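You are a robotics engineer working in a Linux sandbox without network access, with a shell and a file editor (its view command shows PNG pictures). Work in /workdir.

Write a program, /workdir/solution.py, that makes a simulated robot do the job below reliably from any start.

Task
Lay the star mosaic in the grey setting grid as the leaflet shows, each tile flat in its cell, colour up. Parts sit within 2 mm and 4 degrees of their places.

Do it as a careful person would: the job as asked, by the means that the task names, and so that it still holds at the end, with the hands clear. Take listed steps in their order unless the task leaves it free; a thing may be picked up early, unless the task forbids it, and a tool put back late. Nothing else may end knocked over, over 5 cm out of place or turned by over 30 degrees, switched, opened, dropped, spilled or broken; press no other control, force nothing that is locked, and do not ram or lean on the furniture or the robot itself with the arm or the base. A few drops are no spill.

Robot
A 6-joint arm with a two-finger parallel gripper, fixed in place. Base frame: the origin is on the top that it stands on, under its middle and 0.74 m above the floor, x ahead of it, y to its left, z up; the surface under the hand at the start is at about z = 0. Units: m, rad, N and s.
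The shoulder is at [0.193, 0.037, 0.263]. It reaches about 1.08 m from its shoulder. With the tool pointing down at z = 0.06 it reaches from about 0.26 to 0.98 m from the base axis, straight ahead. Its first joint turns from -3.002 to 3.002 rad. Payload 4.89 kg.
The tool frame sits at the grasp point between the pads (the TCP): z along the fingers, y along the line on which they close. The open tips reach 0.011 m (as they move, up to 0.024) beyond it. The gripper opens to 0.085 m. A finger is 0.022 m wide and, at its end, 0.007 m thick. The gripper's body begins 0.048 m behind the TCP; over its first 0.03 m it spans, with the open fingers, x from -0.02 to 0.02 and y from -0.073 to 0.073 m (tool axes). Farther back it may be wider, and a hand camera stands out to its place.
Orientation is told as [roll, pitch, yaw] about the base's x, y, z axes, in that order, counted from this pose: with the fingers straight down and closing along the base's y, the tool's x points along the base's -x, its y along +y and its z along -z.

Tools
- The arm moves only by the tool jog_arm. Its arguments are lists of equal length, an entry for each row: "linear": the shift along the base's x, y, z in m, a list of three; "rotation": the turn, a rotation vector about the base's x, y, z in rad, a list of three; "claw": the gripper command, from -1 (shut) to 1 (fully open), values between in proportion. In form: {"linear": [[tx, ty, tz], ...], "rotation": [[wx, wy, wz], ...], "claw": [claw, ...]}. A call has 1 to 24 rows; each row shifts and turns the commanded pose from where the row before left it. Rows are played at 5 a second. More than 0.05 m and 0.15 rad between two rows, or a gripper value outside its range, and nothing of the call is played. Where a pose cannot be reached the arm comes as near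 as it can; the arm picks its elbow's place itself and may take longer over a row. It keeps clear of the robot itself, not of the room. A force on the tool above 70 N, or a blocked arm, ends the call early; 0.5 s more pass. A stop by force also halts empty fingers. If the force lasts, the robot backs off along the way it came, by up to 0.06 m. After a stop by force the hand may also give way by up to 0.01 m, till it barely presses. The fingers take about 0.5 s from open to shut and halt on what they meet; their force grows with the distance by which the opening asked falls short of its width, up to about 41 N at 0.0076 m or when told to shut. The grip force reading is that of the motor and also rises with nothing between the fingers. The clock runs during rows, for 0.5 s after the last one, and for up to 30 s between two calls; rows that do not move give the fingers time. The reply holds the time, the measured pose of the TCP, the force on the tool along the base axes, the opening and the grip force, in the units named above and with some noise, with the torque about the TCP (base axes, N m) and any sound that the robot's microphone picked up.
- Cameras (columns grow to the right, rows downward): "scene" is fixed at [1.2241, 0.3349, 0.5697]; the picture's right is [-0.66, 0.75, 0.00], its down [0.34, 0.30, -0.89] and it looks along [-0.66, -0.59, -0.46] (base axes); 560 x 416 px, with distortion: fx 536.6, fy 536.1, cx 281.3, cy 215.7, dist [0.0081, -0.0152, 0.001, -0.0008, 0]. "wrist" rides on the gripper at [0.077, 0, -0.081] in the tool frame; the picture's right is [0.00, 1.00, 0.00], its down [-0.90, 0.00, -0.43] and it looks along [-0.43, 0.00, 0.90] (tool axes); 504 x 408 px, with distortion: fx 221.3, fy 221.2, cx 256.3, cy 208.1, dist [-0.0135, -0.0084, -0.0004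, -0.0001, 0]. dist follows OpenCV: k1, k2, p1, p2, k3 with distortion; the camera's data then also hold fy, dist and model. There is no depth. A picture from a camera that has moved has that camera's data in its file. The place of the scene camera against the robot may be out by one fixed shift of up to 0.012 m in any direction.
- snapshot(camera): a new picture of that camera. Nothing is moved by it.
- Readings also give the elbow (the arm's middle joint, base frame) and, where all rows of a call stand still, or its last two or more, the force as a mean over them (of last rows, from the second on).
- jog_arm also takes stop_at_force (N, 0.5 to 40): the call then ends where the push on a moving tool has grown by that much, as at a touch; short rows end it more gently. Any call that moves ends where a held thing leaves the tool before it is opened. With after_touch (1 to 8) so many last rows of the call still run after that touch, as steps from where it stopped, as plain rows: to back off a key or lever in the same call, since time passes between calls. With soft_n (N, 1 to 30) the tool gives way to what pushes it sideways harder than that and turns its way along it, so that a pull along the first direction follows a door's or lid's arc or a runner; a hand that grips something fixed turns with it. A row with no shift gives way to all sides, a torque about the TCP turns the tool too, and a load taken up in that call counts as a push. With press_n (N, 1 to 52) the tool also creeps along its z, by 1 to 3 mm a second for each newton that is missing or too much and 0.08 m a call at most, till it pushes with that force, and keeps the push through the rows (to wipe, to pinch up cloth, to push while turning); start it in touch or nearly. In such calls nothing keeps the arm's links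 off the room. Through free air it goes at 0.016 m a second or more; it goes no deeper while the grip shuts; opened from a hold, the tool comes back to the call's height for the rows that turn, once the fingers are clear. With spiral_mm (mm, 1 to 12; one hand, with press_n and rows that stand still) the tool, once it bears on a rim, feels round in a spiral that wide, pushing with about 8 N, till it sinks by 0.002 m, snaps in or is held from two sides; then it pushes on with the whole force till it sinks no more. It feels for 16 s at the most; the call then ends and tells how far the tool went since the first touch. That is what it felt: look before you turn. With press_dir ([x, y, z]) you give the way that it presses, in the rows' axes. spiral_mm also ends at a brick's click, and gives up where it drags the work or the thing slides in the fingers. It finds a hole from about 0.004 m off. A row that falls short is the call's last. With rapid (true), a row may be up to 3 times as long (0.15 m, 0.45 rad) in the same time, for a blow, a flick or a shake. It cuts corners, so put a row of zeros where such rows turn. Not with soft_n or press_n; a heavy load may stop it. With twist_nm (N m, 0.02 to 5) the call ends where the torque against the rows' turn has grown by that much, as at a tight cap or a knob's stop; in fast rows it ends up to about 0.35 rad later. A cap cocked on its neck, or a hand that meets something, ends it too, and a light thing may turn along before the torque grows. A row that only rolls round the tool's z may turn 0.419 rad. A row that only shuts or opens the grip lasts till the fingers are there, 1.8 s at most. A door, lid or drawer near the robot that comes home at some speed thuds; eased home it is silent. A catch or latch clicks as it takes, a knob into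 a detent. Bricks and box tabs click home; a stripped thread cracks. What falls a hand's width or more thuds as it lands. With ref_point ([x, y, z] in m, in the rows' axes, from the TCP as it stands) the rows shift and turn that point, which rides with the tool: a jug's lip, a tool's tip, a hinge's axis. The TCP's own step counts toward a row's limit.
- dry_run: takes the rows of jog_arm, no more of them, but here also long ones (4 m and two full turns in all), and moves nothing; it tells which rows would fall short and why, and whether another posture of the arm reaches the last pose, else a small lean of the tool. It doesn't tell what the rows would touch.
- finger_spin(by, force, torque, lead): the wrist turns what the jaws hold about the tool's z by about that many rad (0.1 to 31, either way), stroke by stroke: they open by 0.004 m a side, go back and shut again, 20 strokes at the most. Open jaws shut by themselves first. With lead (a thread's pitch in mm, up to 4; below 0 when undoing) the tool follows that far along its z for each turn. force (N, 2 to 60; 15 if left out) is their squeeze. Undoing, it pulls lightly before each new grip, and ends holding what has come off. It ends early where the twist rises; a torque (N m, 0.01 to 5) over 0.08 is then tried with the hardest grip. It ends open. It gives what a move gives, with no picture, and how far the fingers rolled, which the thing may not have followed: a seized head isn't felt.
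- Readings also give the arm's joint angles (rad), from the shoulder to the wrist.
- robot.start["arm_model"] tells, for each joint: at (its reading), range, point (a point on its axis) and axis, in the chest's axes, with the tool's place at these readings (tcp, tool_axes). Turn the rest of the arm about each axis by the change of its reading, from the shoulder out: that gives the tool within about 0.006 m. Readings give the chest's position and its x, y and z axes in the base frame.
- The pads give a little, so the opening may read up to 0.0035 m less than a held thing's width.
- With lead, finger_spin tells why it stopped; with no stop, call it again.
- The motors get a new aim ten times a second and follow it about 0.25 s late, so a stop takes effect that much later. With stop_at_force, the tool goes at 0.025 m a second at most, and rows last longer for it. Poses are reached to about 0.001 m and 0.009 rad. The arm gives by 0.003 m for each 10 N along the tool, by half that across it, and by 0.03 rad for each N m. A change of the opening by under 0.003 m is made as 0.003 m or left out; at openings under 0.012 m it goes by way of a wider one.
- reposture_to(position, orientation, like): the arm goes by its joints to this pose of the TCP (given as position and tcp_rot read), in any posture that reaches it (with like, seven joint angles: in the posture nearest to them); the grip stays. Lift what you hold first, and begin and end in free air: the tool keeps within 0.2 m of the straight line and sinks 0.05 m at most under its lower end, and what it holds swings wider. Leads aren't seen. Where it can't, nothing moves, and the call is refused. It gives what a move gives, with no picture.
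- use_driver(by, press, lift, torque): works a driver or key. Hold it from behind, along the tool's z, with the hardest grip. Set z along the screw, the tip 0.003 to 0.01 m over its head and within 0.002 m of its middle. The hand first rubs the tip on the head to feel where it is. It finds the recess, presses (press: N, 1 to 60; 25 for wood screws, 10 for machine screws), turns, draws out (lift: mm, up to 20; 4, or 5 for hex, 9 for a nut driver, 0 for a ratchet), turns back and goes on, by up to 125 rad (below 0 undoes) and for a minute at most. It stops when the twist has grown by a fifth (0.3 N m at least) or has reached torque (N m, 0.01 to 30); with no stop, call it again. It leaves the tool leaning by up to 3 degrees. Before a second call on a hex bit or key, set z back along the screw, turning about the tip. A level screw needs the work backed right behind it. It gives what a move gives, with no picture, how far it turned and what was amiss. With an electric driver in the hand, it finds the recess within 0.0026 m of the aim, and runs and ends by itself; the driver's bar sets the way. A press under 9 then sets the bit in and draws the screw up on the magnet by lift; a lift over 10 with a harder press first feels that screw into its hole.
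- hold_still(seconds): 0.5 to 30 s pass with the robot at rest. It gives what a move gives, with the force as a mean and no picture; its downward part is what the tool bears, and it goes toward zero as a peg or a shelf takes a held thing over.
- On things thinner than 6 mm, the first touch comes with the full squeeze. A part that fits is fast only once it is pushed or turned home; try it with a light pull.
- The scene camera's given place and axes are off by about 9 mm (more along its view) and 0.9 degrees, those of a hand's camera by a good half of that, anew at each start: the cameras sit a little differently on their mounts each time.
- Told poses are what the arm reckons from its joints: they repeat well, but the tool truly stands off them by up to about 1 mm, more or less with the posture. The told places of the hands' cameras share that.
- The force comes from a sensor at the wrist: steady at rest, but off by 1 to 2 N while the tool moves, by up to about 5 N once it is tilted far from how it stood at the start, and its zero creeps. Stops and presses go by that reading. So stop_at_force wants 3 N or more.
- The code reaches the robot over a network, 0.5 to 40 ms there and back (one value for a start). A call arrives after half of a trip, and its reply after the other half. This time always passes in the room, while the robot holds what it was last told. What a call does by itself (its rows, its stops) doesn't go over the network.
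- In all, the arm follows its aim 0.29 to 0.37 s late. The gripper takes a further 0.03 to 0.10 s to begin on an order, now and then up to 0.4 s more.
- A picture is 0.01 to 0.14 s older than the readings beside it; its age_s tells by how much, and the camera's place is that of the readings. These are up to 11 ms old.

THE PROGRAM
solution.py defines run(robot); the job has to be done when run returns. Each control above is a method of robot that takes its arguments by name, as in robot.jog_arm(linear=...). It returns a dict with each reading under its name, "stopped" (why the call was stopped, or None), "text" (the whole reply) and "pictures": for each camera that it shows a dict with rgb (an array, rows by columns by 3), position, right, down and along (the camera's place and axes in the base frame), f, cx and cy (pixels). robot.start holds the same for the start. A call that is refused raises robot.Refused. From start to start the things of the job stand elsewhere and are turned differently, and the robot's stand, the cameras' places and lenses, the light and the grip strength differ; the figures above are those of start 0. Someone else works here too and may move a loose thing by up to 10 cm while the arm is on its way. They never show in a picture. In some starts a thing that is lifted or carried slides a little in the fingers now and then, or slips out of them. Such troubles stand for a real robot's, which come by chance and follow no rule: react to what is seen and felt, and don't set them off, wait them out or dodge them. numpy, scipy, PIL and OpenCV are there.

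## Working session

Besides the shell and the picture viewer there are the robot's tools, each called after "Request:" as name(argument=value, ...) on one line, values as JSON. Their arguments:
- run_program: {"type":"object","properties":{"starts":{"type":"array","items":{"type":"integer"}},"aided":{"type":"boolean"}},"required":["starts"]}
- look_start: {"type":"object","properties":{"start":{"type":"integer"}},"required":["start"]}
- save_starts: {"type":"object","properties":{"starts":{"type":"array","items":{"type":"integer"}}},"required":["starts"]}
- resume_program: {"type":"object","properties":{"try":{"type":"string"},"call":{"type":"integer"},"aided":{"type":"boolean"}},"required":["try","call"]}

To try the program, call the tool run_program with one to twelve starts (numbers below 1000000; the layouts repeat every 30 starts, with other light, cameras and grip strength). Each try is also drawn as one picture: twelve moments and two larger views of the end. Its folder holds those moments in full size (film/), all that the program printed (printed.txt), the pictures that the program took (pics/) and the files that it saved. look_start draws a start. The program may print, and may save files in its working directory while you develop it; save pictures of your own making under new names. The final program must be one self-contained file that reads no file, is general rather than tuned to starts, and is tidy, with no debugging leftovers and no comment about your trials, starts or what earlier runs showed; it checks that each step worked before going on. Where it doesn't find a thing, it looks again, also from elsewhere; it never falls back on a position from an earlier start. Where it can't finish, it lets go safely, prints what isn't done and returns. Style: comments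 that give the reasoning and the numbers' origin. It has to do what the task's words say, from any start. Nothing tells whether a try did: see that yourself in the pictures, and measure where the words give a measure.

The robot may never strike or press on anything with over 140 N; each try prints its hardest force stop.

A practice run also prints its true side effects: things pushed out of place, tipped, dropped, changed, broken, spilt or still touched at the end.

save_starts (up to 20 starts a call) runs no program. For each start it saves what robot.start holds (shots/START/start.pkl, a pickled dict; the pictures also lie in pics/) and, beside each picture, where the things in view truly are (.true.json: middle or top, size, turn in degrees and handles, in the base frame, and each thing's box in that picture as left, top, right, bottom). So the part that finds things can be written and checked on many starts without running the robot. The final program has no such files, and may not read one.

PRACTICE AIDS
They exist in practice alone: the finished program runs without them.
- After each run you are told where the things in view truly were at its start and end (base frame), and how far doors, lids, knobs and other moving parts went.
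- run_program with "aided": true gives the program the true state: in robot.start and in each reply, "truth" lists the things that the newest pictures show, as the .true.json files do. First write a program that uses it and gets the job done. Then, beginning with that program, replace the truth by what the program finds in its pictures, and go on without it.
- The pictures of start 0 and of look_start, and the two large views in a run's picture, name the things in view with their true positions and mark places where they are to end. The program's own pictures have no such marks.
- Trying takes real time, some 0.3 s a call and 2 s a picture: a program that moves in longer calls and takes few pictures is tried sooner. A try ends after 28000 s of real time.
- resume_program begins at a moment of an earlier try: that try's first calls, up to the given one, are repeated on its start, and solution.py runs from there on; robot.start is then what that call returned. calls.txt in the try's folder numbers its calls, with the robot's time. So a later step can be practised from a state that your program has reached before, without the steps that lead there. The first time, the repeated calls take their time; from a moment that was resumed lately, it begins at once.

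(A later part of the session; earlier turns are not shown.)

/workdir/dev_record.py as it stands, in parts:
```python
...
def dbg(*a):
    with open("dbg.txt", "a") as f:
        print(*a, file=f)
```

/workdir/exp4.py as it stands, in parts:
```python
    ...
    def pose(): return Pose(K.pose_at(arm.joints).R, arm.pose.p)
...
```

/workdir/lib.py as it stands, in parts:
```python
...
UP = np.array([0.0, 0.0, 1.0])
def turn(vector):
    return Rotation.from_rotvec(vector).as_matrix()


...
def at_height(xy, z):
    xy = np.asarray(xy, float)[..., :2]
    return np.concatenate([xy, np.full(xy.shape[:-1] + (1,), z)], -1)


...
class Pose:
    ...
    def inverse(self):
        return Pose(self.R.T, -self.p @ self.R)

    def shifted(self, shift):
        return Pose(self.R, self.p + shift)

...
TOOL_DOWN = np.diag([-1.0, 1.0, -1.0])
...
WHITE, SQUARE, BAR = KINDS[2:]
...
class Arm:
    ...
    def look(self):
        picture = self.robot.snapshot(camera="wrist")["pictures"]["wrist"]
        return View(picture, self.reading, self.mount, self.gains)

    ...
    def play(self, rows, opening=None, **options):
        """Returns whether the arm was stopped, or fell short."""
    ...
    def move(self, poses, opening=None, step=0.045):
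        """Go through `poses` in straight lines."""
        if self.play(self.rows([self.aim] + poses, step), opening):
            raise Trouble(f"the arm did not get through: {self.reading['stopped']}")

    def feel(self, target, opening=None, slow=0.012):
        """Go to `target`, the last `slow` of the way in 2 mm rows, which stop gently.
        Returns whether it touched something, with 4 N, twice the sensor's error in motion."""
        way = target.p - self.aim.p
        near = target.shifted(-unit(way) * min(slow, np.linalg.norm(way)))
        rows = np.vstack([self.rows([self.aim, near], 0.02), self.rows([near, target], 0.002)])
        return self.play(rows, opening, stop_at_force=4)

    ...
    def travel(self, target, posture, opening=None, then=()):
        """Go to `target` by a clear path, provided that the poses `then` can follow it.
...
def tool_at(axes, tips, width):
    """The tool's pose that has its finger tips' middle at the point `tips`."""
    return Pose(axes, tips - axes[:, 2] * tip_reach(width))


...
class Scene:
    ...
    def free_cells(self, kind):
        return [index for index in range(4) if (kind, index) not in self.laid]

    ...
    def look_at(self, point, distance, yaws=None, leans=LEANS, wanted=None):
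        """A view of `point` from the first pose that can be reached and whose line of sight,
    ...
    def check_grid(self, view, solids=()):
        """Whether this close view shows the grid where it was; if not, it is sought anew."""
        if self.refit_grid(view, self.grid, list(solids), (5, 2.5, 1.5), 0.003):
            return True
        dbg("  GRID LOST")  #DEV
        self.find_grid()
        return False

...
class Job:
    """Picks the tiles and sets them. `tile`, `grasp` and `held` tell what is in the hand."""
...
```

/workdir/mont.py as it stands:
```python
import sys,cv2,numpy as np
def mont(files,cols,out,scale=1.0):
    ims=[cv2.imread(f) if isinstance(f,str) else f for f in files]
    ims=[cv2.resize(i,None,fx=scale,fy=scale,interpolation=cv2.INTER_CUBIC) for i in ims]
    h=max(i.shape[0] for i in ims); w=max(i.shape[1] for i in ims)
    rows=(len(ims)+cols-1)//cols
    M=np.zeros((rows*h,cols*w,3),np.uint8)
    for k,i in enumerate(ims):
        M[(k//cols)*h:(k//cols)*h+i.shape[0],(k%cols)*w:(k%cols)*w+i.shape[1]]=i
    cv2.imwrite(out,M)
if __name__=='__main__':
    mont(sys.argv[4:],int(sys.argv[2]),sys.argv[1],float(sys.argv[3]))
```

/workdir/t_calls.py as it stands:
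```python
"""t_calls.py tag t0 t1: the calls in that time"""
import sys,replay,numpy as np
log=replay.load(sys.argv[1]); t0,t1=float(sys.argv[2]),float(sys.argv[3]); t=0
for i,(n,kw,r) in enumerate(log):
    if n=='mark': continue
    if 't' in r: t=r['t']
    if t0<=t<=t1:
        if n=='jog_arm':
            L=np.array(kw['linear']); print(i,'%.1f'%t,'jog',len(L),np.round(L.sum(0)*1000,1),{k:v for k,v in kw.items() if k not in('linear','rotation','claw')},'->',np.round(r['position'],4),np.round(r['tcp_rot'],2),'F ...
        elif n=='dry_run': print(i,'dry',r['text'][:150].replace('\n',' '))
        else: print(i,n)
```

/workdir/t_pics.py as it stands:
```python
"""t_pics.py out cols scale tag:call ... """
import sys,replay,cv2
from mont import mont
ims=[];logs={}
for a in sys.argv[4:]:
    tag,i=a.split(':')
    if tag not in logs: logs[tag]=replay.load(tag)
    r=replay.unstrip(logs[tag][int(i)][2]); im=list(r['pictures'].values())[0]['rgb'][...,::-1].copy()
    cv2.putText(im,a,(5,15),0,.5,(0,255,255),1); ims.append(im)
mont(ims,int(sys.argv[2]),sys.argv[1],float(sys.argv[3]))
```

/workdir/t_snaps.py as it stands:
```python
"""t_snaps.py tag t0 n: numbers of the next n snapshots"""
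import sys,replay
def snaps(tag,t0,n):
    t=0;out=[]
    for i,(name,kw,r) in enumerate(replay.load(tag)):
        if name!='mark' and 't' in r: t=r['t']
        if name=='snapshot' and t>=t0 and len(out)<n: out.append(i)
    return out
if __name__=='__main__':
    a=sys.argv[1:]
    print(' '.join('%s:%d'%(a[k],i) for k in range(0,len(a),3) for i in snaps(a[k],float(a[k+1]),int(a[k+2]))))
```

```bash
cd /workdir; cat parts/10_geometry.py; cat parts/30_view.py
```

```text
"""Lay the star mosaic: 24 tiles into the setting grid, in the leaflet's order.

The ribs of the grid are only 4 mm high and the tiles stand 3 mm apart, so no finger fits
between two of them. Each tile is therefore pinched by its top few millimetres, measured in
the hand against the grid in one picture, lowered until the fingers are just over its
neighbours, and let go into its cell. All measuring is done with the wrist camera, whose
mount is first calibrated on the grid. Units: m, rad, N.
"""
import contextlib
import itertools

import cv2
import numpy as np
from scipy.optimize import least_squares
from scipy.spatial import ConvexHull
from scipy.spatial.transform import Rotation

UP = np.array([0.0, 0.0, 1.0])


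def turn(vector):
    return Rotation.from_rotvec(vector).as_matrix()


def turn_z(angle):
    return turn(angle * UP)


def turn_of(matrix):
    return Rotation.from_matrix(matrix).as_rotvec()


def unit(vector):
    return vector / np.maximum(np.linalg.norm(vector, axis=-1, keepdims=True), 1e-12)


def angle_of(cosine):
    return np.arccos(np.clip(cosine, -1, 1))


def wrap(angle, period=2 * np.pi):
    return (angle + period / 2) % period - period / 2


def at_height(xy, z):
    xy = np.asarray(xy, float)[..., :2]
    return np.concatenate([xy, np.full(xy.shape[:-1] + (1,), z)], -1)


def box(xs, ys, zs):
    return np.array([[x, y, z] for x in xs for y in ys for z in zs], float)


def prism(corners, low, high):
    return np.vstack([at_height(corners, low), at_height(corners, high)])


class Pose:
    """A rigid placement; `a @ b` chains two, `a(points)` carries points out of its frame."""

    def __init__(self, R, p):
        self.R, self.p = R, np.array(p, float)

    def __matmul__(self, other):
        return Pose(self.R @ other.R, self(other.p))

    def __call__(self, points):
        return np.asarray(points) @ self.R.T + self.p

    def inverse(self):
        return Pose(self.R.T, -self.p @ self.R)

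    def shifted(self, shift):
        return Pose(self.R, self.p + shift)

    def nudged(self, step):
        """Turned by step[:3] and shifted by step[3:6], both in its own axes."""
        return Pose(self.R @ turn(step[:3]), self(step[3:6]))

    @property
    def yaw(self):
        return np.arctan2(self.R[1, 0], self.R[0, 0])

    @property
    def tilt(self):
        """The angle between its z axis and the vertical line."""
        return angle_of(abs(self.R[2, 2]))


def flat_pose(p, yaw):
    return Pose(turn_z(yaw), p)


def levelled(pose):
    """The nearest pose that lies flat."""
    axis = np.cross(pose.R[:, 2], UP)
    angle = np.arctan2(np.linalg.norm(axis), pose.R[2, 2])
    return Pose(turn(unit(axis) * angle) @ pose.R, pose.p)


# ---------------------------------------------------------------- the hand (maker's figures)
TOOL_DOWN = np.diag([-1.0, 1.0, -1.0])
MAX_OPENING = 0.085
PAD_HALF, PAD_THICK, PAD_LONG = 0.011, 0.007, 0.0375
CAMERA_LEAN = np.arcsin(0.43)
CAMERA_ON_TOOL = Pose(turn([0, -CAMERA_LEAN, 0]) @ turn_z(np.pi / 2), [0.077, 0, -0.0806])


def tool_pose(reading):
    return Pose(Rotation.from_euler("xyz", reading["tcp_rot"]).as_matrix() @ TOOL_DOWN,
                reading["position"])


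def tip_reach(opening):
    """How far the finger tips stand beyond the TCP. They swing on 57 mm links, which gives
    the stated 11 mm when fully open and 24 mm at the most, near 12 mm of opening."""
    link = 0.05715
    return 0.0243 - link + np.sqrt(link ** 2 - (opening / 2 - 0.006) ** 2)


def hand_boxes(opening):
    """Pads, then their linkages, as corner points in the tool frame."""
    tip, half = tip_reach(opening), opening / 2
    pads = [box((-PAD_HALF, PAD_HALF), (s * half, s * (half + PAD_THICK)), (tip - PAD_LONG, tip))
            for s in (1, -1)]
    links = [np.vstack([
        box((-0.014, 0.014), (s * (half + 0.003), s * (half + 0.015)), (tip - 0.022,)),
        box((-0.02, 0.02), (s * half, s * (half + 0.031)), (tip - 0.042,)),
        box((-0.02, 0.02), (s * 0.005, s * 0.073), (-0.075,))]) for s in (1, -1)]
    return pads + links


# ---------------------------------------------------------------- the grid and the tiles
# The grid's frame lies in the middle of its floor. The star is made of 45 degree rhombi of
# side 46 mm; that fixes every cell but the 21 mm wide border. The tiles are 3 mm smaller
# than their cells. Ribs, plate and wooden base were measured with the camera and by touch.
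SIDE = 0.046
SLANT = SIDE / np.sqrt(2)
INNER = SIDE + SLANT
OUTER = INNER + 0.021
RIB_FOOT, RIB_TOP, RIB_HIGH = 0.0010, 0.0006, 0.004
PLATE_HALF, WOOD_HALF, WOOD_BELOW = 0.110, 0.120, 0.0049
FLOOR_Z = 0.0245
TILE_THICK, BOARD_THICK = 0.016, 0.009
GLAZE_DEEP = 0.0027         # the glaze runs this far down a tile's grey sides
JOINT = 0.003
QUARTERS = [turn_z(k * np.pi / 2) for k in range(4)]

# One quarter of the ribs; the other three are the same, turned.
RIBS = np.array([
    [(0, 0), (SIDE, 0)], [(0, 0), (SLANT, SLANT)],
    [(SIDE, 0), (INNER, SLANT)], [(SIDE, 0), (INNER, -SLANT)],
    [(SLANT, SLANT), (INNER, SLANT)], [(SLANT, SLANT), (SLANT, INNER)],
    [(INNER, -INNER), (INNER, -SLANT)], [(INNER, -SLANT), (INNER, SLANT)],
    [(INNER, SLANT), (INNER, INNER)], [(INNER, INNER), (INNER, OUTER)],
    [(OUTER, -INNER), (OUTER, -SLANT)], [(OUTER, -SLANT), (OUTER, SLANT)],
    [(OUTER, SLANT), (OUTER, INNER)]])


def rim_of(corners, spacing, spare):
    """Points along a polygon's sides, `spare` short of the corners, and the way out at each."""
    rows = []
    for start, end in zip(corners, np.roll(corners, -1, 0)):
        length, along = np.linalg.norm(end - start), unit(end - start)
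        count = int(np.clip(length / spacing, 4, 16))
        rows += [(start + way * along, np.cross(along, UP))
                 for way in np.linspace(spare, length - spare, count)]
    return [np.array(column) for column in zip(*rows)]


class Grip:
    """A way to hold a tile, in the tile's frame: a frame with y along the line on which the
    pads close, the tile's width along that line, and the points midway between the pads at
    which both meet the tile."""

    def __init__(self, frame, width, patch):
        self.frame, self.width, self.patch = frame, width, patch


def side_grip(corners, degrees):
    """By two sides or corners. The frame lies in the tile's face."""
    axes = turn_z(np.radians(degrees))
    x, y, _ = (corners @ axes).T
    spans = [x[np.abs(y - end) < 1e-6] for end in (y.min(), y.max())]
    first, last = max(map(min, spans)), min(map(max, spans))
    top = axes @ [(first + last) / 2, (y.min() + y.max()) / 2, 0]
    play = np.clip((last - first) / 4, 0, 0.01)
    return Grip(Pose(axes, top), np.ptp(y), top + box((-play, play), (0,), (0, -TILE_THICK)) @ axes.T)


def face_grip(corners, side):
    """By face and back, 6 mm or more from the corners and at most 20 mm from the middle."""
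    middle = corners.mean(0) - TILE_THICK / 2 * UP
    patch = np.clip(0.6 * (corners - corners.mean(0)), -0.02, 0.02)
    return Grip(Pose(turn([side * np.pi / 2, 0, 0]), middle), TILE_THICK, middle + patch)


class Kind:
    """One sort of tile. Its frame lies in the middle of the coloured face, z out of it, y
    across it. `tint` weighs red, green and blue so that greys give 0 and its colour about 1
    more than wood or table; under the likeness `least` a patch cannot be of this kind.
    `spare` grips only serve to fetch a tile, since they hold it less firmly."""

    def __init__(self, name, rgb, tint, least, cell, across, symmetry, grips, spare=()):
        self.name, self.rgb, self.least = name, np.array(rgb, float), least
        self.tint = None if tint is None else np.array(tint, np.float32)
        corners = at_height(cell, 0.0)
        normals = np.cross(unit(np.roll(corners, -1, 0) - corners), UP)
        before = np.roll(normals, 1, 0)
        corners -= JOINT / 2 * (normals + before) / (1 + (normals * before).sum(1))[:, None]
        axes = turn_z(np.radians(across - 90))
        corners = corners @ axes
        middle = (corners.max(0) + corners.min(0)) / 2
        self.corners = corners - middle
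        self.solid = np.vstack([self.corners, self.corners - TILE_THICK * UP])
        self.normals = np.vstack([UP, -UP, normals @ axes])     # of face, back and sides
        self.radius = np.linalg.norm(self.corners, axis=1).max()
        self.rim, self.outward = rim_of(self.corners, 0.004, 0.004)
        # Each cell is given as the pose of a tile seated in it.
        first = Pose(axes, axes @ middle + TILE_THICK * UP)
        self.cells = [Pose(quarter, np.zeros(3)) @ first for quarter in QUARTERS]
        self.alike = [flat_pose(np.zeros(3), 2 * np.pi * k / symmetry) for k in range(symmetry)]
        axis = unit(self.corners[0]) if len(grips) > 1 else np.array([0.0, 1.0, 0.0])
        self.turned_over = Pose(turn(np.pi * axis), -TILE_THICK * UP)
        self.grips, self.spare = ([side_grip(self.corners, degrees + flip)
                                   for flip in (0, 180) for degrees in group]
                                  for group in (grips, spare))
        self.spare += [face_grip(self.corners, side) for side in (1, -1)]

    def apart(self, pose, other):
        """How far a corner has to go at most between two poses of such a tile."""
        return min(np.linalg.norm((pose @ same)(self.corners) - other(self.corners), axis=1).max()
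                   for same in self.alike)


# The leaflet's steps 2 to 6, each with its cell in the first quarter (corners anticlockwise).
# In its view from above, blue lies anticlockwise of each axis and yellow clockwise of it.
KINDS = [
    Kind("blue diamond", rgb=(55, 80, 125), tint=(0, -7, 7), least=0.25,
         cell=[(0, 0), (SIDE, 0), (INNER, SLANT), (SLANT, SLANT)],
         across=90, symmetry=2, grips=(0, 45), spare=(22.5,)),
    Kind("yellow diamond", rgb=(195, 145, 45), tint=(0, 8, -8), least=1.0,
         cell=[(0, 0), (SLANT, SLANT), (SLANT, INNER), (0, SIDE)],
         across=135, symmetry=2, grips=(0, 45), spare=(22.5,)),
    Kind("white triangle", rgb=(200, 190, 165), tint=None, least=0.0,
         cell=[(SIDE, 0), (INNER, -SLANT), (INNER, SLANT)],
         across=0, symmetry=1, grips=(0,), spare=(45, 90, 135)),
    Kind("red square", rgb=(150, 55, 45), tint=(6, -8, 2), least=0.55,
         cell=[(SLANT, SLANT), (INNER, SLANT), (INNER, INNER), (SLANT, INNER)],
         across=0, symmetry=4, grips=(0, 90)),
    Kind("green bar", rgb=(60, 100, 70), tint=(-6, 9, -3), least=0.25,
         cell=[(INNER, -INNER), (OUTER, -INNER), (OUTER, OUTER), (INNER, OUTER)],
         across=0, symmetry=2, grips=(0,)),
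]
WHITE, SQUARE, BAR = KINDS[2:]


# ---------------------------------------------------------------- pictures
class View:
    """One picture, with the readings of the tool and its fingers when it was taken."""

    def __init__(self, picture, reading, mount=None, gains=1.0):
        self.rgb = np.float32(picture["rgb"] * gains)
        self.size = np.array(self.rgb.shape[1::-1])
        self.focal = np.array([picture["f"], picture.get("fy", picture["f"])])
        self.centre = np.array([picture["cx"], picture["cy"]])
        self.dist = np.array(picture.get("dist", np.zeros(5)), float)
        axes = np.column_stack([picture["right"], picture["down"], picture["along"]])
        self.told = Pose(Rotation.from_matrix(axes).as_matrix(), picture["position"])
        self.tool = tool_pose(reading)
        self.opening = reading["gripper_width"]
        if mount is not None:
            # The wrist camera's axes tell the tool's turn more finely than the reading does.
            self.tool = Pose(self.told.R @ CAMERA_ON_TOOL.R.T, self.tool.p)
            self.told = self.tool @ CAMERA_ON_TOOL
        self.set_mount(np.zeros(6) if mount is None else mount)

    def set_mount(self, mount):
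        """`mount` is the camera's small turn and shift from where it is told to be."""
        self.camera = self.told.nudged(mount)
        self.hand = self.outline([self.tool(part) for part in hand_boxes(self.opening)])

    def project(self, points, camera=None):
        camera = camera or self.camera
        local = (points - camera.p) @ camera.R
        depth = np.maximum(local[..., 2], 1e-3)
        # Far outside the picture the distortion polynomial would fold points back into it.
        x, y = np.clip(local[..., 0] / depth, -50, 50), np.clip(local[..., 1] / depth, -50, 50)
        r2 = np.minimum(x * x + y * y, 3.0)
        k1, k2, p1, p2, k3 = self.dist
        radial = 1 + r2 * (k1 + r2 * (k2 + r2 * k3))
        return np.stack([x * radial + 2 * p1 * x * y + p2 * (r2 + 2 * x * x),
                         y * radial + 2 * p2 * x * y + p1 * (r2 + 2 * y * y)],
                        -1) * self.focal + self.centre

    def on_level(self, pixels, z):
        """Where the rays through these pixels meet the level z."""
        ideal = (np.asarray(pixels, float).reshape(-1, 1, 2) - self.centre) / self.focal
        rays = at_height(cv2.undistortPoints(ideal, np.eye(3), self.dist)[:, 0], 1.0)
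        rays = rays @ self.camera.R.T
        return self.camera.p + rays * (z - self.camera.p[2]) / np.minimum(rays[:, 2:], -0.05)

    def rise(self, point):
        """The shift that raises `point` by one unit along the camera's ray through it."""
        return (self.camera.p - point) / (self.camera.p[2] - point[2])

    def faces(self, pose):
        return unit(self.camera.p - pose.p) @ pose.R[:, 2] > 0.3

    def outline(self, solids, margin=0):
        """The mask of the pixels that these convex solids cover."""
        mask = np.zeros(self.rgb.shape[:2], np.uint8)
        for solid in solids:
            # What reaches behind the camera is cut off 30 mm ahead of it.
            depth = (solid - self.camera.p) @ self.camera.R[:, 2] - 0.03
            ahead, behind = np.flatnonzero(depth > 0), np.flatnonzero(depth <= 0)
            cuts = [solid[a] + (solid[b] - solid[a]) * depth[a] / (depth[a] - depth[b])
                    for a, b in itertools.product(ahead, behind)]
            if len(ahead):
                hull = cv2.convexHull(np.int32(self.project(np.vstack([solid[ahead], *cuts])) * 8))
                cv2.fillConvexPoly(mask, hull, 1, shift=3)
        return grown(mask, margin)

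    def shows(self, pixels, hidden, border=3):
        inside = np.all((pixels > border) & (pixels < self.size - 1 - border), -1)
        index = np.where(inside[..., None], np.rint(pixels), 0).astype(int)
        return inside & (hidden[index[..., 1], index[..., 0]] == 0)

    def profiles(self, image, pixels, normals, steps):
        """The image across edges: a row for each pixel, averaged over 3 px along the edge."""
        along = normals[:, ::-1] * [-1, 1]
        centre = pixels[:, None] + steps[None, :, None] * normals[:, None]
        rows = [np.float32(centre + shift * along[:, None]) for shift in (-1, 0, 1)]
        return sum(cv2.remap(image, row[..., 0], row[..., 1], cv2.INTER_CUBIC,
                             borderMode=cv2.BORDER_REPLICATE) for row in rows) / 3

    def across(self, points, outward, along):
        """Unit normals in the picture of edges through `points`, turned to the outer side."""
        pixels = self.project(points)
        tangent = unit(self.project(points + 1e-3 * along) - pixels)
        normals = tangent[:, ::-1] * [-1, 1]
        side = ((self.project(points + 1e-3 * outward) - pixels) * normals).sum(1)
        return normals * np.where(side < 0, -1, 1)[:, None]

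    def likeness(self, kind):
        """How much each pixel looks like this kind of tile: by its hue, which shadows leave
        alone, or for white by its weakest channel, less any colour, on a ratio scale."""
        if kind.tint is None:
            grey = np.maximum(self.rgb.min(2) - np.ptp(self.rgb, axis=2), 0)
            return 1.2 * np.log((grey + 30) / 125)
        return self.rgb @ kind.tint / (self.rgb.sum(2) + 25)

    def body_maps(self, kind, hidden, plate):
        """Four maps for finding a tile whichever way up. The first is 1 where a pixel may show
        such a tile, grey or glazed, the second where it shows its glaze. The third is the log
        of the brightness, and the fourth is 0 where nothing can be told."""
        red, green, _ = np.moveaxis(self.rgb, 2, 0)
        light = self.rgb.sum(2) + 25
        # In table and wood, red exceeds green by 4 % of the brightness; in a tile, by 1 %.
        body = np.clip((0.04 - (red - green) / light) / 0.025, 0, 1)
        # The grid's plate is a neutral grey, while in a tile red exceeds blue by 2 %.
        soft = cv2.GaussianBlur(self.rgb, (0, 0), 0.8)
        warm = np.clip(((soft[..., 0] - soft[..., 2]) / light - 0.006) / 0.012, 0, 1)
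        body *= np.where(self.outline([plate], 1) & (soft.max(2) < 240), warm, 1)
        for other in KINDS:
            if other.tint is not None:
                body[self.likeness(other) > other.least + 0.15] = 1 if other is kind else 0.3
        glaze = np.zeros_like(body)
        if kind.tint is not None:
            excess = self.likeness(kind) - kind.least
            glaze = np.clip(0.45 + 2 * excess, 0, 1)
            body = np.maximum(body, np.clip(1 + excess / 0.15, 0, 1) * (kind.least < 0.3))
        return np.float32(np.dstack([np.where(hidden, 0.5, body), glaze, np.log(light), hidden == 0]))

    def from_above(self, image, hidden, centre, half, step, z):
        """An image laid flat on the level z (rows go along y), where it is valid, and the
        place of each of its points."""
        ticks = np.arange(-half, half + step / 2, step)
        world = at_height(np.stack(np.meshgrid(ticks + centre[0], ticks + centre[1]), -1), z)
        pixels = np.float32(self.project(world))
        flat = cv2.remap(image, pixels[..., 0], pixels[..., 1], cv2.INTER_LINEAR)
        return flat, self.shows(pixels, grown(hidden, 4)), world


def grown(mask, margin):
    if margin == 0:
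        return mask
    return cv2.dilate(mask, cv2.getStructuringElement(cv2.MORPH_ELLIPSE, (2 * margin + 1,) * 2))


PROFILE_STEP = 0.25


def profile_steps(reach):
    return np.arange(-reach - 0.75, reach + 0.76, PROFILE_STEP)


def peak_places(slopes, steps, index):
    """Sub-sample places of the peaks `index` in rows of slopes, and whether they are peaks."""
    rows = np.arange(len(slopes))
    index = np.clip(index, 1, slopes.shape[1] - 2)
    before, peak, after = (slopes[rows, index + k] for k in (-1, 0, 1))
    shift = 0.5 * (before - after) / np.minimum(before - 2 * peak + after, -1e-6)
    return (steps[2:-2][index] + PROFILE_STEP * np.clip(shift, -1, 1), peak,
            (peak >= before) & (peak >= after))
```

```bash
cd /workdir; cat build.sh; cat dev_record.py; cat mkres.py | head -50
```

```text
# build.sh [experiment file]: lib.py = the parts; solution.py = parts + experiment + recorder
cd /workdir; cat parts/[0-9]*.py > lib.py
cat lib.py $1 dev_record.py > solution.py


class Recorder:
    def __init__(s, robot):
        s.r = robot; s.start = robot.start; s.Refused = robot.Refused
        s.f = open("log.pkl", "wb"); s.put(("start", {}, s.strip(robot.start)))
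    def put(s, e):
        import pickle
        pickle.dump(e, s.f); s.f.flush()
    def strip(s, r):
        r = dict(r)
        if "pictures" in r:
            r["pictures"] = {k: {**v, "rgb": cv2.imencode(".png", v["rgb"], [cv2.IMWRITE_PNG_COMPRESSION, 1])[1]} for k, v in r["pictures"].items()}
        return r
    def __getattr__(s, name):
        def call(**kw):
            try:
                r = getattr(s.r, name)(**kw)
            except s.Refused as e:
                s.put((name, kw, {"refused": str(e)})); raise
            s.put((name, kw, s.strip(r)))
            return r
        return call
    def mark(s, *a):
        s.put(("mark", {}, a))
    def save(s):
        s.f.close()


_run = run
def run(robot):
    rec = Recorder(robot)
    try:
        _run(rec)
    finally:
        rec.save()


def dbg(*a):
    with open("dbg.txt", "a") as f:
        print(*a, file=f)
"""mkres.py tag T out: an experiment that restores the state at robot time T, for resume_program"""
import sys,hook,pickle,base64,replay,numpy as np
tag,T=sys.argv[1],int(sys.argv[2])
m,job,views=hook.upto(tag,T); s,a=job.scene,job.arm; st=replay.load(tag)[0][2]
d=dict(model=st['arm_model'],mount=a.mount,gains=a.gains,grid=(s.grid.R,s.grid.p),leaflet=(s.leaflet.R,s.leaflet.p),floor=s.floor,seated=job.seated,boards=s.boards,
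 laid=[(m.KINDS.index(k),i) for k,i in s.laid],tiles=[(m.KINDS.index(t.kind),t.pose.R,t.pose.p,t.trust) for t in s.tiles],chest=st['chest position'])
open(sys.argv[3],'w').write('''

import pickle, base64
_D = pickle.loads(base64.b64decode(%r))
_init = Job.__init__
def _restore(self, robot):
    robot.start = {**robot.start, "arm_model": _D["model"], "chest position": _D["chest"]}
    _init(self, robot)
def _prepare(self, start):
    s, a = self.scene, self.arm
    a.mount, a.gains, s.grid, s.floor, self.seated, s.boards = _D["mount"], _D["gains"], Pose(*_D["grid"]), _D["floor"], _D["seated"], _D["boards"]
    s.set_leaflet(Pose(*_D["leaflet"]), 0.008)
    s.laid = [(KINDS[k], i) for k, i in _D["laid"]]
    s.tiles = [Tile(KINDS[k], Pose(R, p), t) for k, R, p, t in _D["tiles"]]
    a.asked = a.opening
    a.rise(); s.survey()
Job.__init__, Job.prepare = _restore, _prepare
''' % base64.b64encode(pickle.dumps(d)))
```

```bash
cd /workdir
cat > exp9.py <<'EOF'


def _lay_all(self):
    arm, scene = self.arm, self.scene
    cell = scene.cell(BAR, scene.free_cells(BAR)[0])
    view = scene.look_at(scene.grid.p, 0.23); scene.check_grid(view)
    outward = cell.R[:, 1] * np.sign(cell.R[:, 1] @ (cell.p - scene.grid.p))
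    for lean, under in ((0, 0.0015), (0.26, 0.0015), (0.26, 0.009), (0.4, 0.0015), (0.4, 0.009), (0, 0.009)):
        cell = scene.cell(BAR, scene.free_cells(BAR)[0])
        for grip in BAR.grips:
            axes = turn(lean * np.cross(UP, outward)) @ (cell @ grip.frame).R @ TOOL_DOWN
            tool = tool_at(axes, at_height(cell.p, self.seated - 0.012 * np.tan(lean)), 0.016)
            if arm.travel(tool.shifted(0.04 * UP), arm.posture, 0.025, [tool]):
                break
        arm.grip(0.025)
        t = arm.feel(tool.shifted(-0.002 * UP), slow=0.012)
        dbg("lean", lean, under, "touch", t, np.round(1000 * (arm.pose.p - tool.p), 1), arm.opening)
        arm.grip(0.016 - under)
        arm.grip(0.016 - under)
        dbg("  grip", arm.opening, arm.reading["grip_force"], arm.force, np.round(1000 * (arm.pose.p - tool.p), 1))
        low = arm.aim
        arm.move([low.shifted(0.003 * UP)], step=0.002)
        dbg("  lifted 3", arm.opening, arm.reading["grip_force"], arm.force)
        arm.move([low.shifted(0.010 * UP)], step=0.002)
        arm.grip(arm.asked)
        dbg("  lifted 10", arm.opening, arm.reading["grip_force"], arm.force)
        arm.look()
        t = arm.feel(low, slow=0.012)
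        dbg("  back", t, np.round(1000 * (arm.pose.p - low.p), 1), arm.opening, arm.reading["grip_force"])
        arm.grip(0.025)
        arm.move([arm.aim.shifted(0.04 * UP)], step=0.01)
        view = scene.look_at(scene.grid.p, 0.23)
        g = scene.grid; scene.check_grid(view)
        dbg("  grid", np.round(1000 * (scene.grid.p - g.p), 1))
Job.lay_all = _lay_all
EOF
cat res154.py exp9.py > /tmp/x.py; sh build.sh /tmp/x.py
```

```text
(no output)
```

Request:
resume_program(try="023_start154", call=844)

```text
start 154: the program ran to its end; ended at 1407 s after 39 calls; force stops 0; side effects: none; picture: runs/026_start154/film.png
truly, at the start (base frame, m): mosaic setting grid middle [0.454, -0.256, 0.014], turned 97.0 degrees; diamond tile middle [0.646, -0.325, 0.017], turned -178.0 degrees; diamond tile middle [0.71, -0.43, 0.017], turned 177.0 degrees; diamond tile middle [0.77, -0.173, 0.014], turned -66.0 degrees; diamond tile middle [0.838, -0.43, 0.017], turned 179.0 degrees; diamond tile middle [0.646, -0.43, 0.017], turned -178.0 degrees; diamond tile middle [0.71, -0.325, 0.017], turned 177.0 degrees; diamond tile middle [0.774, -0.43, 0.017], turned -179.0 degrees; diamond tile middle [0.838, -0.325, 0.017], turned 179.0 degrees; triangle tile middle [0.651, -0.224, 0.017], turned -178.0 degrees; triangle tile middle [0.636, -0.148, 0.008], turned -83.0 degrees; triangle tile middle [0.887, -0.483, 0.013], turned 0.0 degrees; triangle tile middle [0.742, -0.232, 0.017], turned 88.0 degrees; square tile middle [0.13, -0.245, 0.017], turned 171.0 degrees; square tile middle [0.004, -0.302, 0.013], turned 160.0 degrees; square tile middle [0.005, -0.373, 0.013], turned 102.0 degrees
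truly, at the end (base frame, m): mosaic setting grid middle [0.454, -0.256, 0.014], turned 97.0 degrees; diamond tile middle [0.433, -0.22, 0.032], turned -150.0 degrees; diamond tile middle [0.475, -0.294, 0.032], turned -151.0 degrees; diamond tile middle [0.492, -0.235, 0.032], turned -60.0 degrees; diamond tile middle [0.418, -0.277, 0.032], turned 120.0 degrees; diamond tile middle [0.495, -0.267, 0.032], turned -105.0 degrees; diamond tile middle [0.443, -0.298, 0.032], turned 165.0 degrees; diamond tile middle [0.413, -0.245, 0.032], turned 75.0 degrees; diamond tile middle [0.466, -0.215, 0.032], turned 165.0 degrees; triangle tile middle [0.517, -0.249, 0.032], turned 7.0 degrees; triangle tile middle [0.446, -0.194, 0.032], turned 97.0 degrees; triangle tile middle [0.462, -0.318, 0.032], turned -83.0 degrees; triangle tile middle [0.392, -0.263, 0.032], turned -173.0 degrees; square tile middle [0.502, -0.194, 0.032], turned -172.0 degrees; square tile middle [0.393, -0.208, 0.032], turned 97.0 degrees; square tile middle [0.517, -0.304, 0.032], turned -173.0 degrees
Stopped, as the arm did not get through: stopped in row 4: the held thing left the tool; the commanded pose is now the measured one. Not laid: 1 x green bar
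```

```bash
cd /workdir; cat runs/026_start154/dbg.txt; timeout 100 python t_calls.py 026_start154 1360 1690 | grep -v dry
```

```text
board 0.88 [ 0.157 -0.333]
board 0.83 [ 0.74  -0.332]
lean 0 0.0015 touch False [ 0.5 -0.6 -0.8] 0.0248
  grip 0.015 0.5 [-0.7  0.9  4. ] [ 0.6 -0.3 -0.2]
  lifted 3 0.0147 0.1 [-0.2  0.1 -0.4]
  lifted 10 0.0147 0.1 [ 0.  -0.4 -1. ]
  back True [ 0.3 -0.3  2.1] 0.0147 0.4
  grid [ 0.2  0.4 -0.5]
lean 0.26 0.0015 touch False [ 0.2 -0.2 -1. ] 0.0248
  grip 0.0164 17.6 [-0.6  0.7  5.4] [ 0.2 -0.3 -0.1]
  lifted 3 0.0161 16.5 [-0.3 -0.5 -0.3]
7 1365.7 jog 18 [570.8 119.4  24.5] {} -> [ 0.7898 -0.253   0.355 ] [ 0.    0.   -3.02] F [0.1, -0.5, -0.9] w 0.0851 None
8 snapshot
10 1371.4 jog 14 [-354.2   -5.  -188.5] {} -> [ 0.4351 -0.259   0.1672] [ 0.    0.01 -3.02] F [0.5, -0.2, -0.8] w 0.0851 None
11 snapshot
13 1373.2 jog 5 [ 41.  -84.7 -62.6] {} -> [ 0.4757 -0.3438  0.1043] [-0.    0.   -3.01] F [-0.1, 0.2, -1.2] w 0.0248 None
14 1374.3 jog 2 [0. 0. 0.] {} -> [ 0.4758 -0.3437  0.1044] [-0.    0.   -3.01] F [0.3, -0.1, -0.9] w 0.0248 None
15 1377.8 jog 10 [  0.1   0.1 -42. ] {'stop_at_force': 4} -> [ 0.4766 -0.3438  0.0635] [-0.    0.   -3.01] F [0.1, 0.2, 2.3] w 0.0248 None
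16 1379.1 jog 2 [0. 0. 0.] {} -> [ 0.4767 -0.3435  0.0642] [ 0.   -0.   -3.01] F [-0.9, 1.3, 4.1] w 0.015 None
17 1380.2 jog 2 [0. 0. 0.] {} -> [ 0.4767 -0.3435  0.0641] [-0.   -0.   -3.01] F [-0.7, 0.9, 4.0] w 0.015 None
18 1381.5 jog 3 [0. 0. 3.] {} -> [ 0.4767 -0.3438  0.0652] [-0.   -0.   -3.01] F [-0.2, 0.1, -0.4] w 0.0147 None
19 1383.2 jog 5 [-0.1  0.1  7.1] {} -> [ 0.4767 -0.3433  0.0723] [-0.   -0.   -3.01] F [0.0, -0.1, -1.1] w 0.0147 None
20 1384.3 jog 2 [0. 0. 0.] {} -> [ 0.4767 -0.3433  0.0722] [-0.   -0.   -3.01] F [0.0, -0.4, -1.0] w 0.0147 None
21 snapshot
22 1386.4 jog 7 [-0.1 -0.1 -9.9] {'stop_at_force': 4} -> [ 0.4766 -0.3437  0.0649] [-0.   -0.   -3.01] F [0.2, -0.1, 0.8] w 0.0147 stopped in row 7: the force on the tool changed by as much as was asked; the commanded pose now lies
23 1387.7 jog 2 [0. 0. 0.] {} -> [ 0.4766 -0.3438  0.0649] [-0.   -0.   -3.01] F [0.2, 0.1, -0.5] w 0.0248 None
24 1389.4 jog 5 [ 0.  0. 40.] {} -> [ 0.4766 -0.3435  0.1044] [-0.   -0.   -3.01] F [0.2, -0.1, -1.3] w 0.0248 None
26 1391.1 jog 5 [-42.5  84.9  61.4] {} -> [ 0.4343 -0.2587  0.1655] [ 0.    0.   -3.01] F [0.2, -0.3, -1.1] w 0.0851 None
27 snapshot
29 1392.9 jog 5 [ 42.9 -90.3 -65.7] {} -> [ 0.477  -0.349   0.1002] [-0.26 -0.   -3.01] F [0.4, 0.3, -0.6] w 0.0245 None
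30 1394.0 jog 2 [0. 0. 0.] {} -> [ 0.477  -0.3489  0.1001] [-0.26  0.   -3.01] F [0.1, 0.5, -0.7] w 0.0245 None
31 1397.5 jog 10 [  0.   0. -42.] {'stop_at_force': 4} -> [ 0.4772 -0.3493  0.0593] [-0.26  0.   -3.01] F [0.2, -0.6, 1.6] w 0.0248 None
32 1399.0 jog 2 [0. 0. 0.] {} -> [ 0.4772 -0.3494  0.0602] [-0.26  0.   -3.01] F [-0.7, 0.7, 5.6] w 0.0164 None
33 1400.1 jog 2 [0. 0. 0.] {} -> [ 0.4772 -0.3494  0.0602] [-0.26  0.   -3.01] F [-0.6, 0.7, 5.4] w 0.0164 None
34 1401.4 jog 3 [0. 0. 3.] {} -> [ 0.4771 -0.3494  0.0611] [-0.26  0.   -3.01] F [-0.3, -0.5, -0.3] w 0.0161 None
35 1402.5 jog 5 [0.  0.  7.1] {} -> [ 0.4771 -0.3493  0.0665] [-0.26  0.   -3.01] F [0.4, -0.3, -1.0] w 0.0147 stopped in row 4: the held thing left the tool; the commanded pose is now the measured one
36 1403.8 jog 2 [0. 0. 0.] {} -> [ 0.4771 -0.3493  0.0666] [-0.26  0.   -3.01] F [0.5, 0.0, -1.1] w 0.0206 None
38 1405.5 jog 5 [ 0.8 -6.3 23.3] {} -> [ 0.4775 -0.355   0.0895] [-0.26  0.   -3.01] F [0.3, -0.2, -1.4] w 0.0206 None
39 1407.0 jog 4 [0.  0.  0.1] {} -> [ 0.4775 -0.355   0.0895] [-0.26  0.   -3.01] F [0.2, -0.5, -1.5] w 0.0206 None
```

```bash
cd /workdir
cat > exp9.py <<'EOF'


def _lay_all(self):
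    arm, scene = self.arm, self.scene
    cell = scene.cell(BAR, scene.free_cells(BAR)[0])
    view = scene.look_at(scene.grid.p, 0.23); scene.check_grid(view)
    outward = cell.R[:, 1] * np.sign(cell.R[:, 1] @ (cell.p - scene.grid.p))
    for lean, out, under in ((0.4, 0.0015, 0.0015), (0.4, 0.0015, 0.009), (0.48, 0.0015, 0.0015), (0.48, 0.0015, 0.009), (0.33, 0.0015, 0.009), (0.4, 0.003, 0.009), (0.4, 0, 0.009)):
        cell = scene.cell(BAR, scene.free_cells(BAR)[0])
        for grip in BAR.grips:
            axes = turn(lean * np.cross(UP, outward)) @ (cell @ grip.frame).R @ TOOL_DOWN
            tool = tool_at(axes, at_height(cell.p + out * outward, self.seated - (0.012 + out) * np.tan(lean)), 0.016)
            if arm.travel(tool.shifted(-0.04 * axes[:, 2]), arm.posture, 0.026, [tool]):
                break
        arm.grip(0.026)
        t = arm.feel(tool.shifted(0.002 * axes[:, 2]), slow=0.012)
        dbg("lean", lean, out, under, "touch", t, np.round(1000 * (tool.inverse() @ arm.pose).p, 1), arm.opening, arm.force)
        try:
            arm.grip(0.016 - under)
            arm.grip(0.016 - under)
            dbg("  grip", arm.opening, arm.reading["grip_force"], arm.force, np.round(1000 * (tool.inverse() @ arm.pose).p, 1))
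            low = arm.aim
            for h in (0.003, 0.006, 0.012):
                arm.move([low.shifted(-h * axes[:, 2])], step=0.002)
                dbg("  lifted", h, arm.opening, arm.reading["grip_force"], arm.force)
            arm.play(np.zeros((10, 6)))
            dbg("  waited", arm.opening, arm.reading["grip_force"], arm.force)
            arm.look()
            t = arm.feel(low, slow=0.012)
            dbg("  back", t, np.round(1000 * (low.inverse() @ arm.pose).p, 1), arm.opening, arm.reading["grip_force"])
        except Trouble as e:
            dbg("  ", e)
        arm.grip(0.026)
        arm.move([arm.aim.shifted(0.04 * UP)], step=0.01)
        view = scene.look_at(scene.grid.p, 0.23)
        g = scene.grid; scene.check_grid(view)
        dbg("  grid", np.round(1000 * (scene.grid.p - g.p), 1))
Job.lay_all = _lay_all
EOF
cat res154.py exp9.py > /tmp/x.py; sh build.sh /tmp/x.py
```

```text
(no output)
```

Request:
resume_program(try="023_start154", call=844)

```text
start 154: the program ran to its end; ended at 1411 s after 38 calls; force stops 0; side effects: none; picture: runs/027_start154/film.png
truly, at the start (base frame, m): mosaic setting grid middle [0.454, -0.256, 0.014], turned 97.0 degrees; diamond tile middle [0.646, -0.325, 0.017], turned -178.0 degrees; diamond tile middle [0.71, -0.43, 0.017], turned 177.0 degrees; diamond tile middle [0.77, -0.173, 0.014], turned -66.0 degrees; diamond tile middle [0.838, -0.43, 0.017], turned 179.0 degrees; diamond tile middle [0.646, -0.43, 0.017], turned -178.0 degrees; diamond tile middle [0.71, -0.325, 0.017], turned 177.0 degrees; diamond tile middle [0.774, -0.43, 0.017], turned -179.0 degrees; diamond tile middle [0.838, -0.325, 0.017], turned 179.0 degrees; triangle tile middle [0.651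, -0.224, 0.017], turned -178.0 degrees; triangle tile middle [0.636, -0.148, 0.008], turned -83.0 degrees; triangle tile middle [0.887, -0.483, 0.013], turned 0.0 degrees; triangle tile middle [0.742, -0.232, 0.017], turned 88.0 degrees; square tile middle [0.13, -0.245, 0.017], turned 171.0 degrees; square tile middle [0.004, -0.302, 0.013], turned 160.0 degrees; square tile middle [0.005, -0.373, 0.013], turned 102.0 degrees
truly, at the end (base frame, m): mosaic setting grid middle [0.454, -0.256, 0.014], turned 97.0 degrees; diamond tile middle [0.433, -0.22, 0.032], turned -150.0 degrees; diamond tile middle [0.475, -0.294, 0.032], turned -151.0 degrees; diamond tile middle [0.492, -0.235, 0.032], turned -60.0 degrees; diamond tile middle [0.418, -0.277, 0.032], turned 120.0 degrees; diamond tile middle [0.495, -0.267, 0.032], turned -105.0 degrees; diamond tile middle [0.443, -0.298, 0.032], turned 165.0 degrees; diamond tile middle [0.413, -0.245, 0.032], turned 75.0 degrees; diamond tile middle [0.466, -0.215, 0.032], turned 165.0 degrees; triangle tile middle [0.517, -0.249, 0.032], turned 7.0 degrees; triangle tile middle [0.446, -0.194, 0.032], turned 97.0 degrees; triangle tile middle [0.463, -0.319, 0.032], turned -83.0 degrees; triangle tile middle [0.392, -0.264, 0.032], turned -173.0 degrees; square tile middle [0.502, -0.194, 0.032], turned -172.0 degrees; square tile middle [0.393, -0.208, 0.032], turned 97.0 degrees; square tile middle [0.517, -0.304, 0.032], turned -173.0 degrees
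Stopped, as the arm did not get through: None. Not laid: 1 x green bar
```

```bash
cd /workdir; cat runs/027_start154/dbg.txt; OMP_NUM_THREADS=1 timeout 200 python t_pics.py v/a.png 4 0.8 $(python t_snaps.py 027_start154 1368 16)
```

```text
board 0.88 [ 0.157 -0.333]
board 0.82 [ 0.74  -0.332]
lean 0.4 0.0015 0.0015 touch False [-0.4  0.3  0.8] 0.0259 [-0.1 -0.8  1.9]
  grip 0.0178 18.5 [-0.7  1.3  5.4] [-0.2 -0.7  0.4]
  lifted 0.003 0.0171 17.9 [-2.   2.5  0.9]
  lifted 0.006 0.0168 15.5 [ 0.5  1.4 -1.9]
  lifted 0.012 0.0164 15.7 [ 0.1 -0.5 -2. ]
  waited 0.0164 15.4 [ 0.3 -0.7 -1.9]
  back True [  0.    0.3 -10.1] 0.0164 15.4
  grid [-0.  -0.   0.1]
lean 0.4 0.0015 0.009 touch False [ 0.2 -0.2  1. ] 0.0259 [ 0.  -0.6  1.7]
   the arm did not get through: None
```

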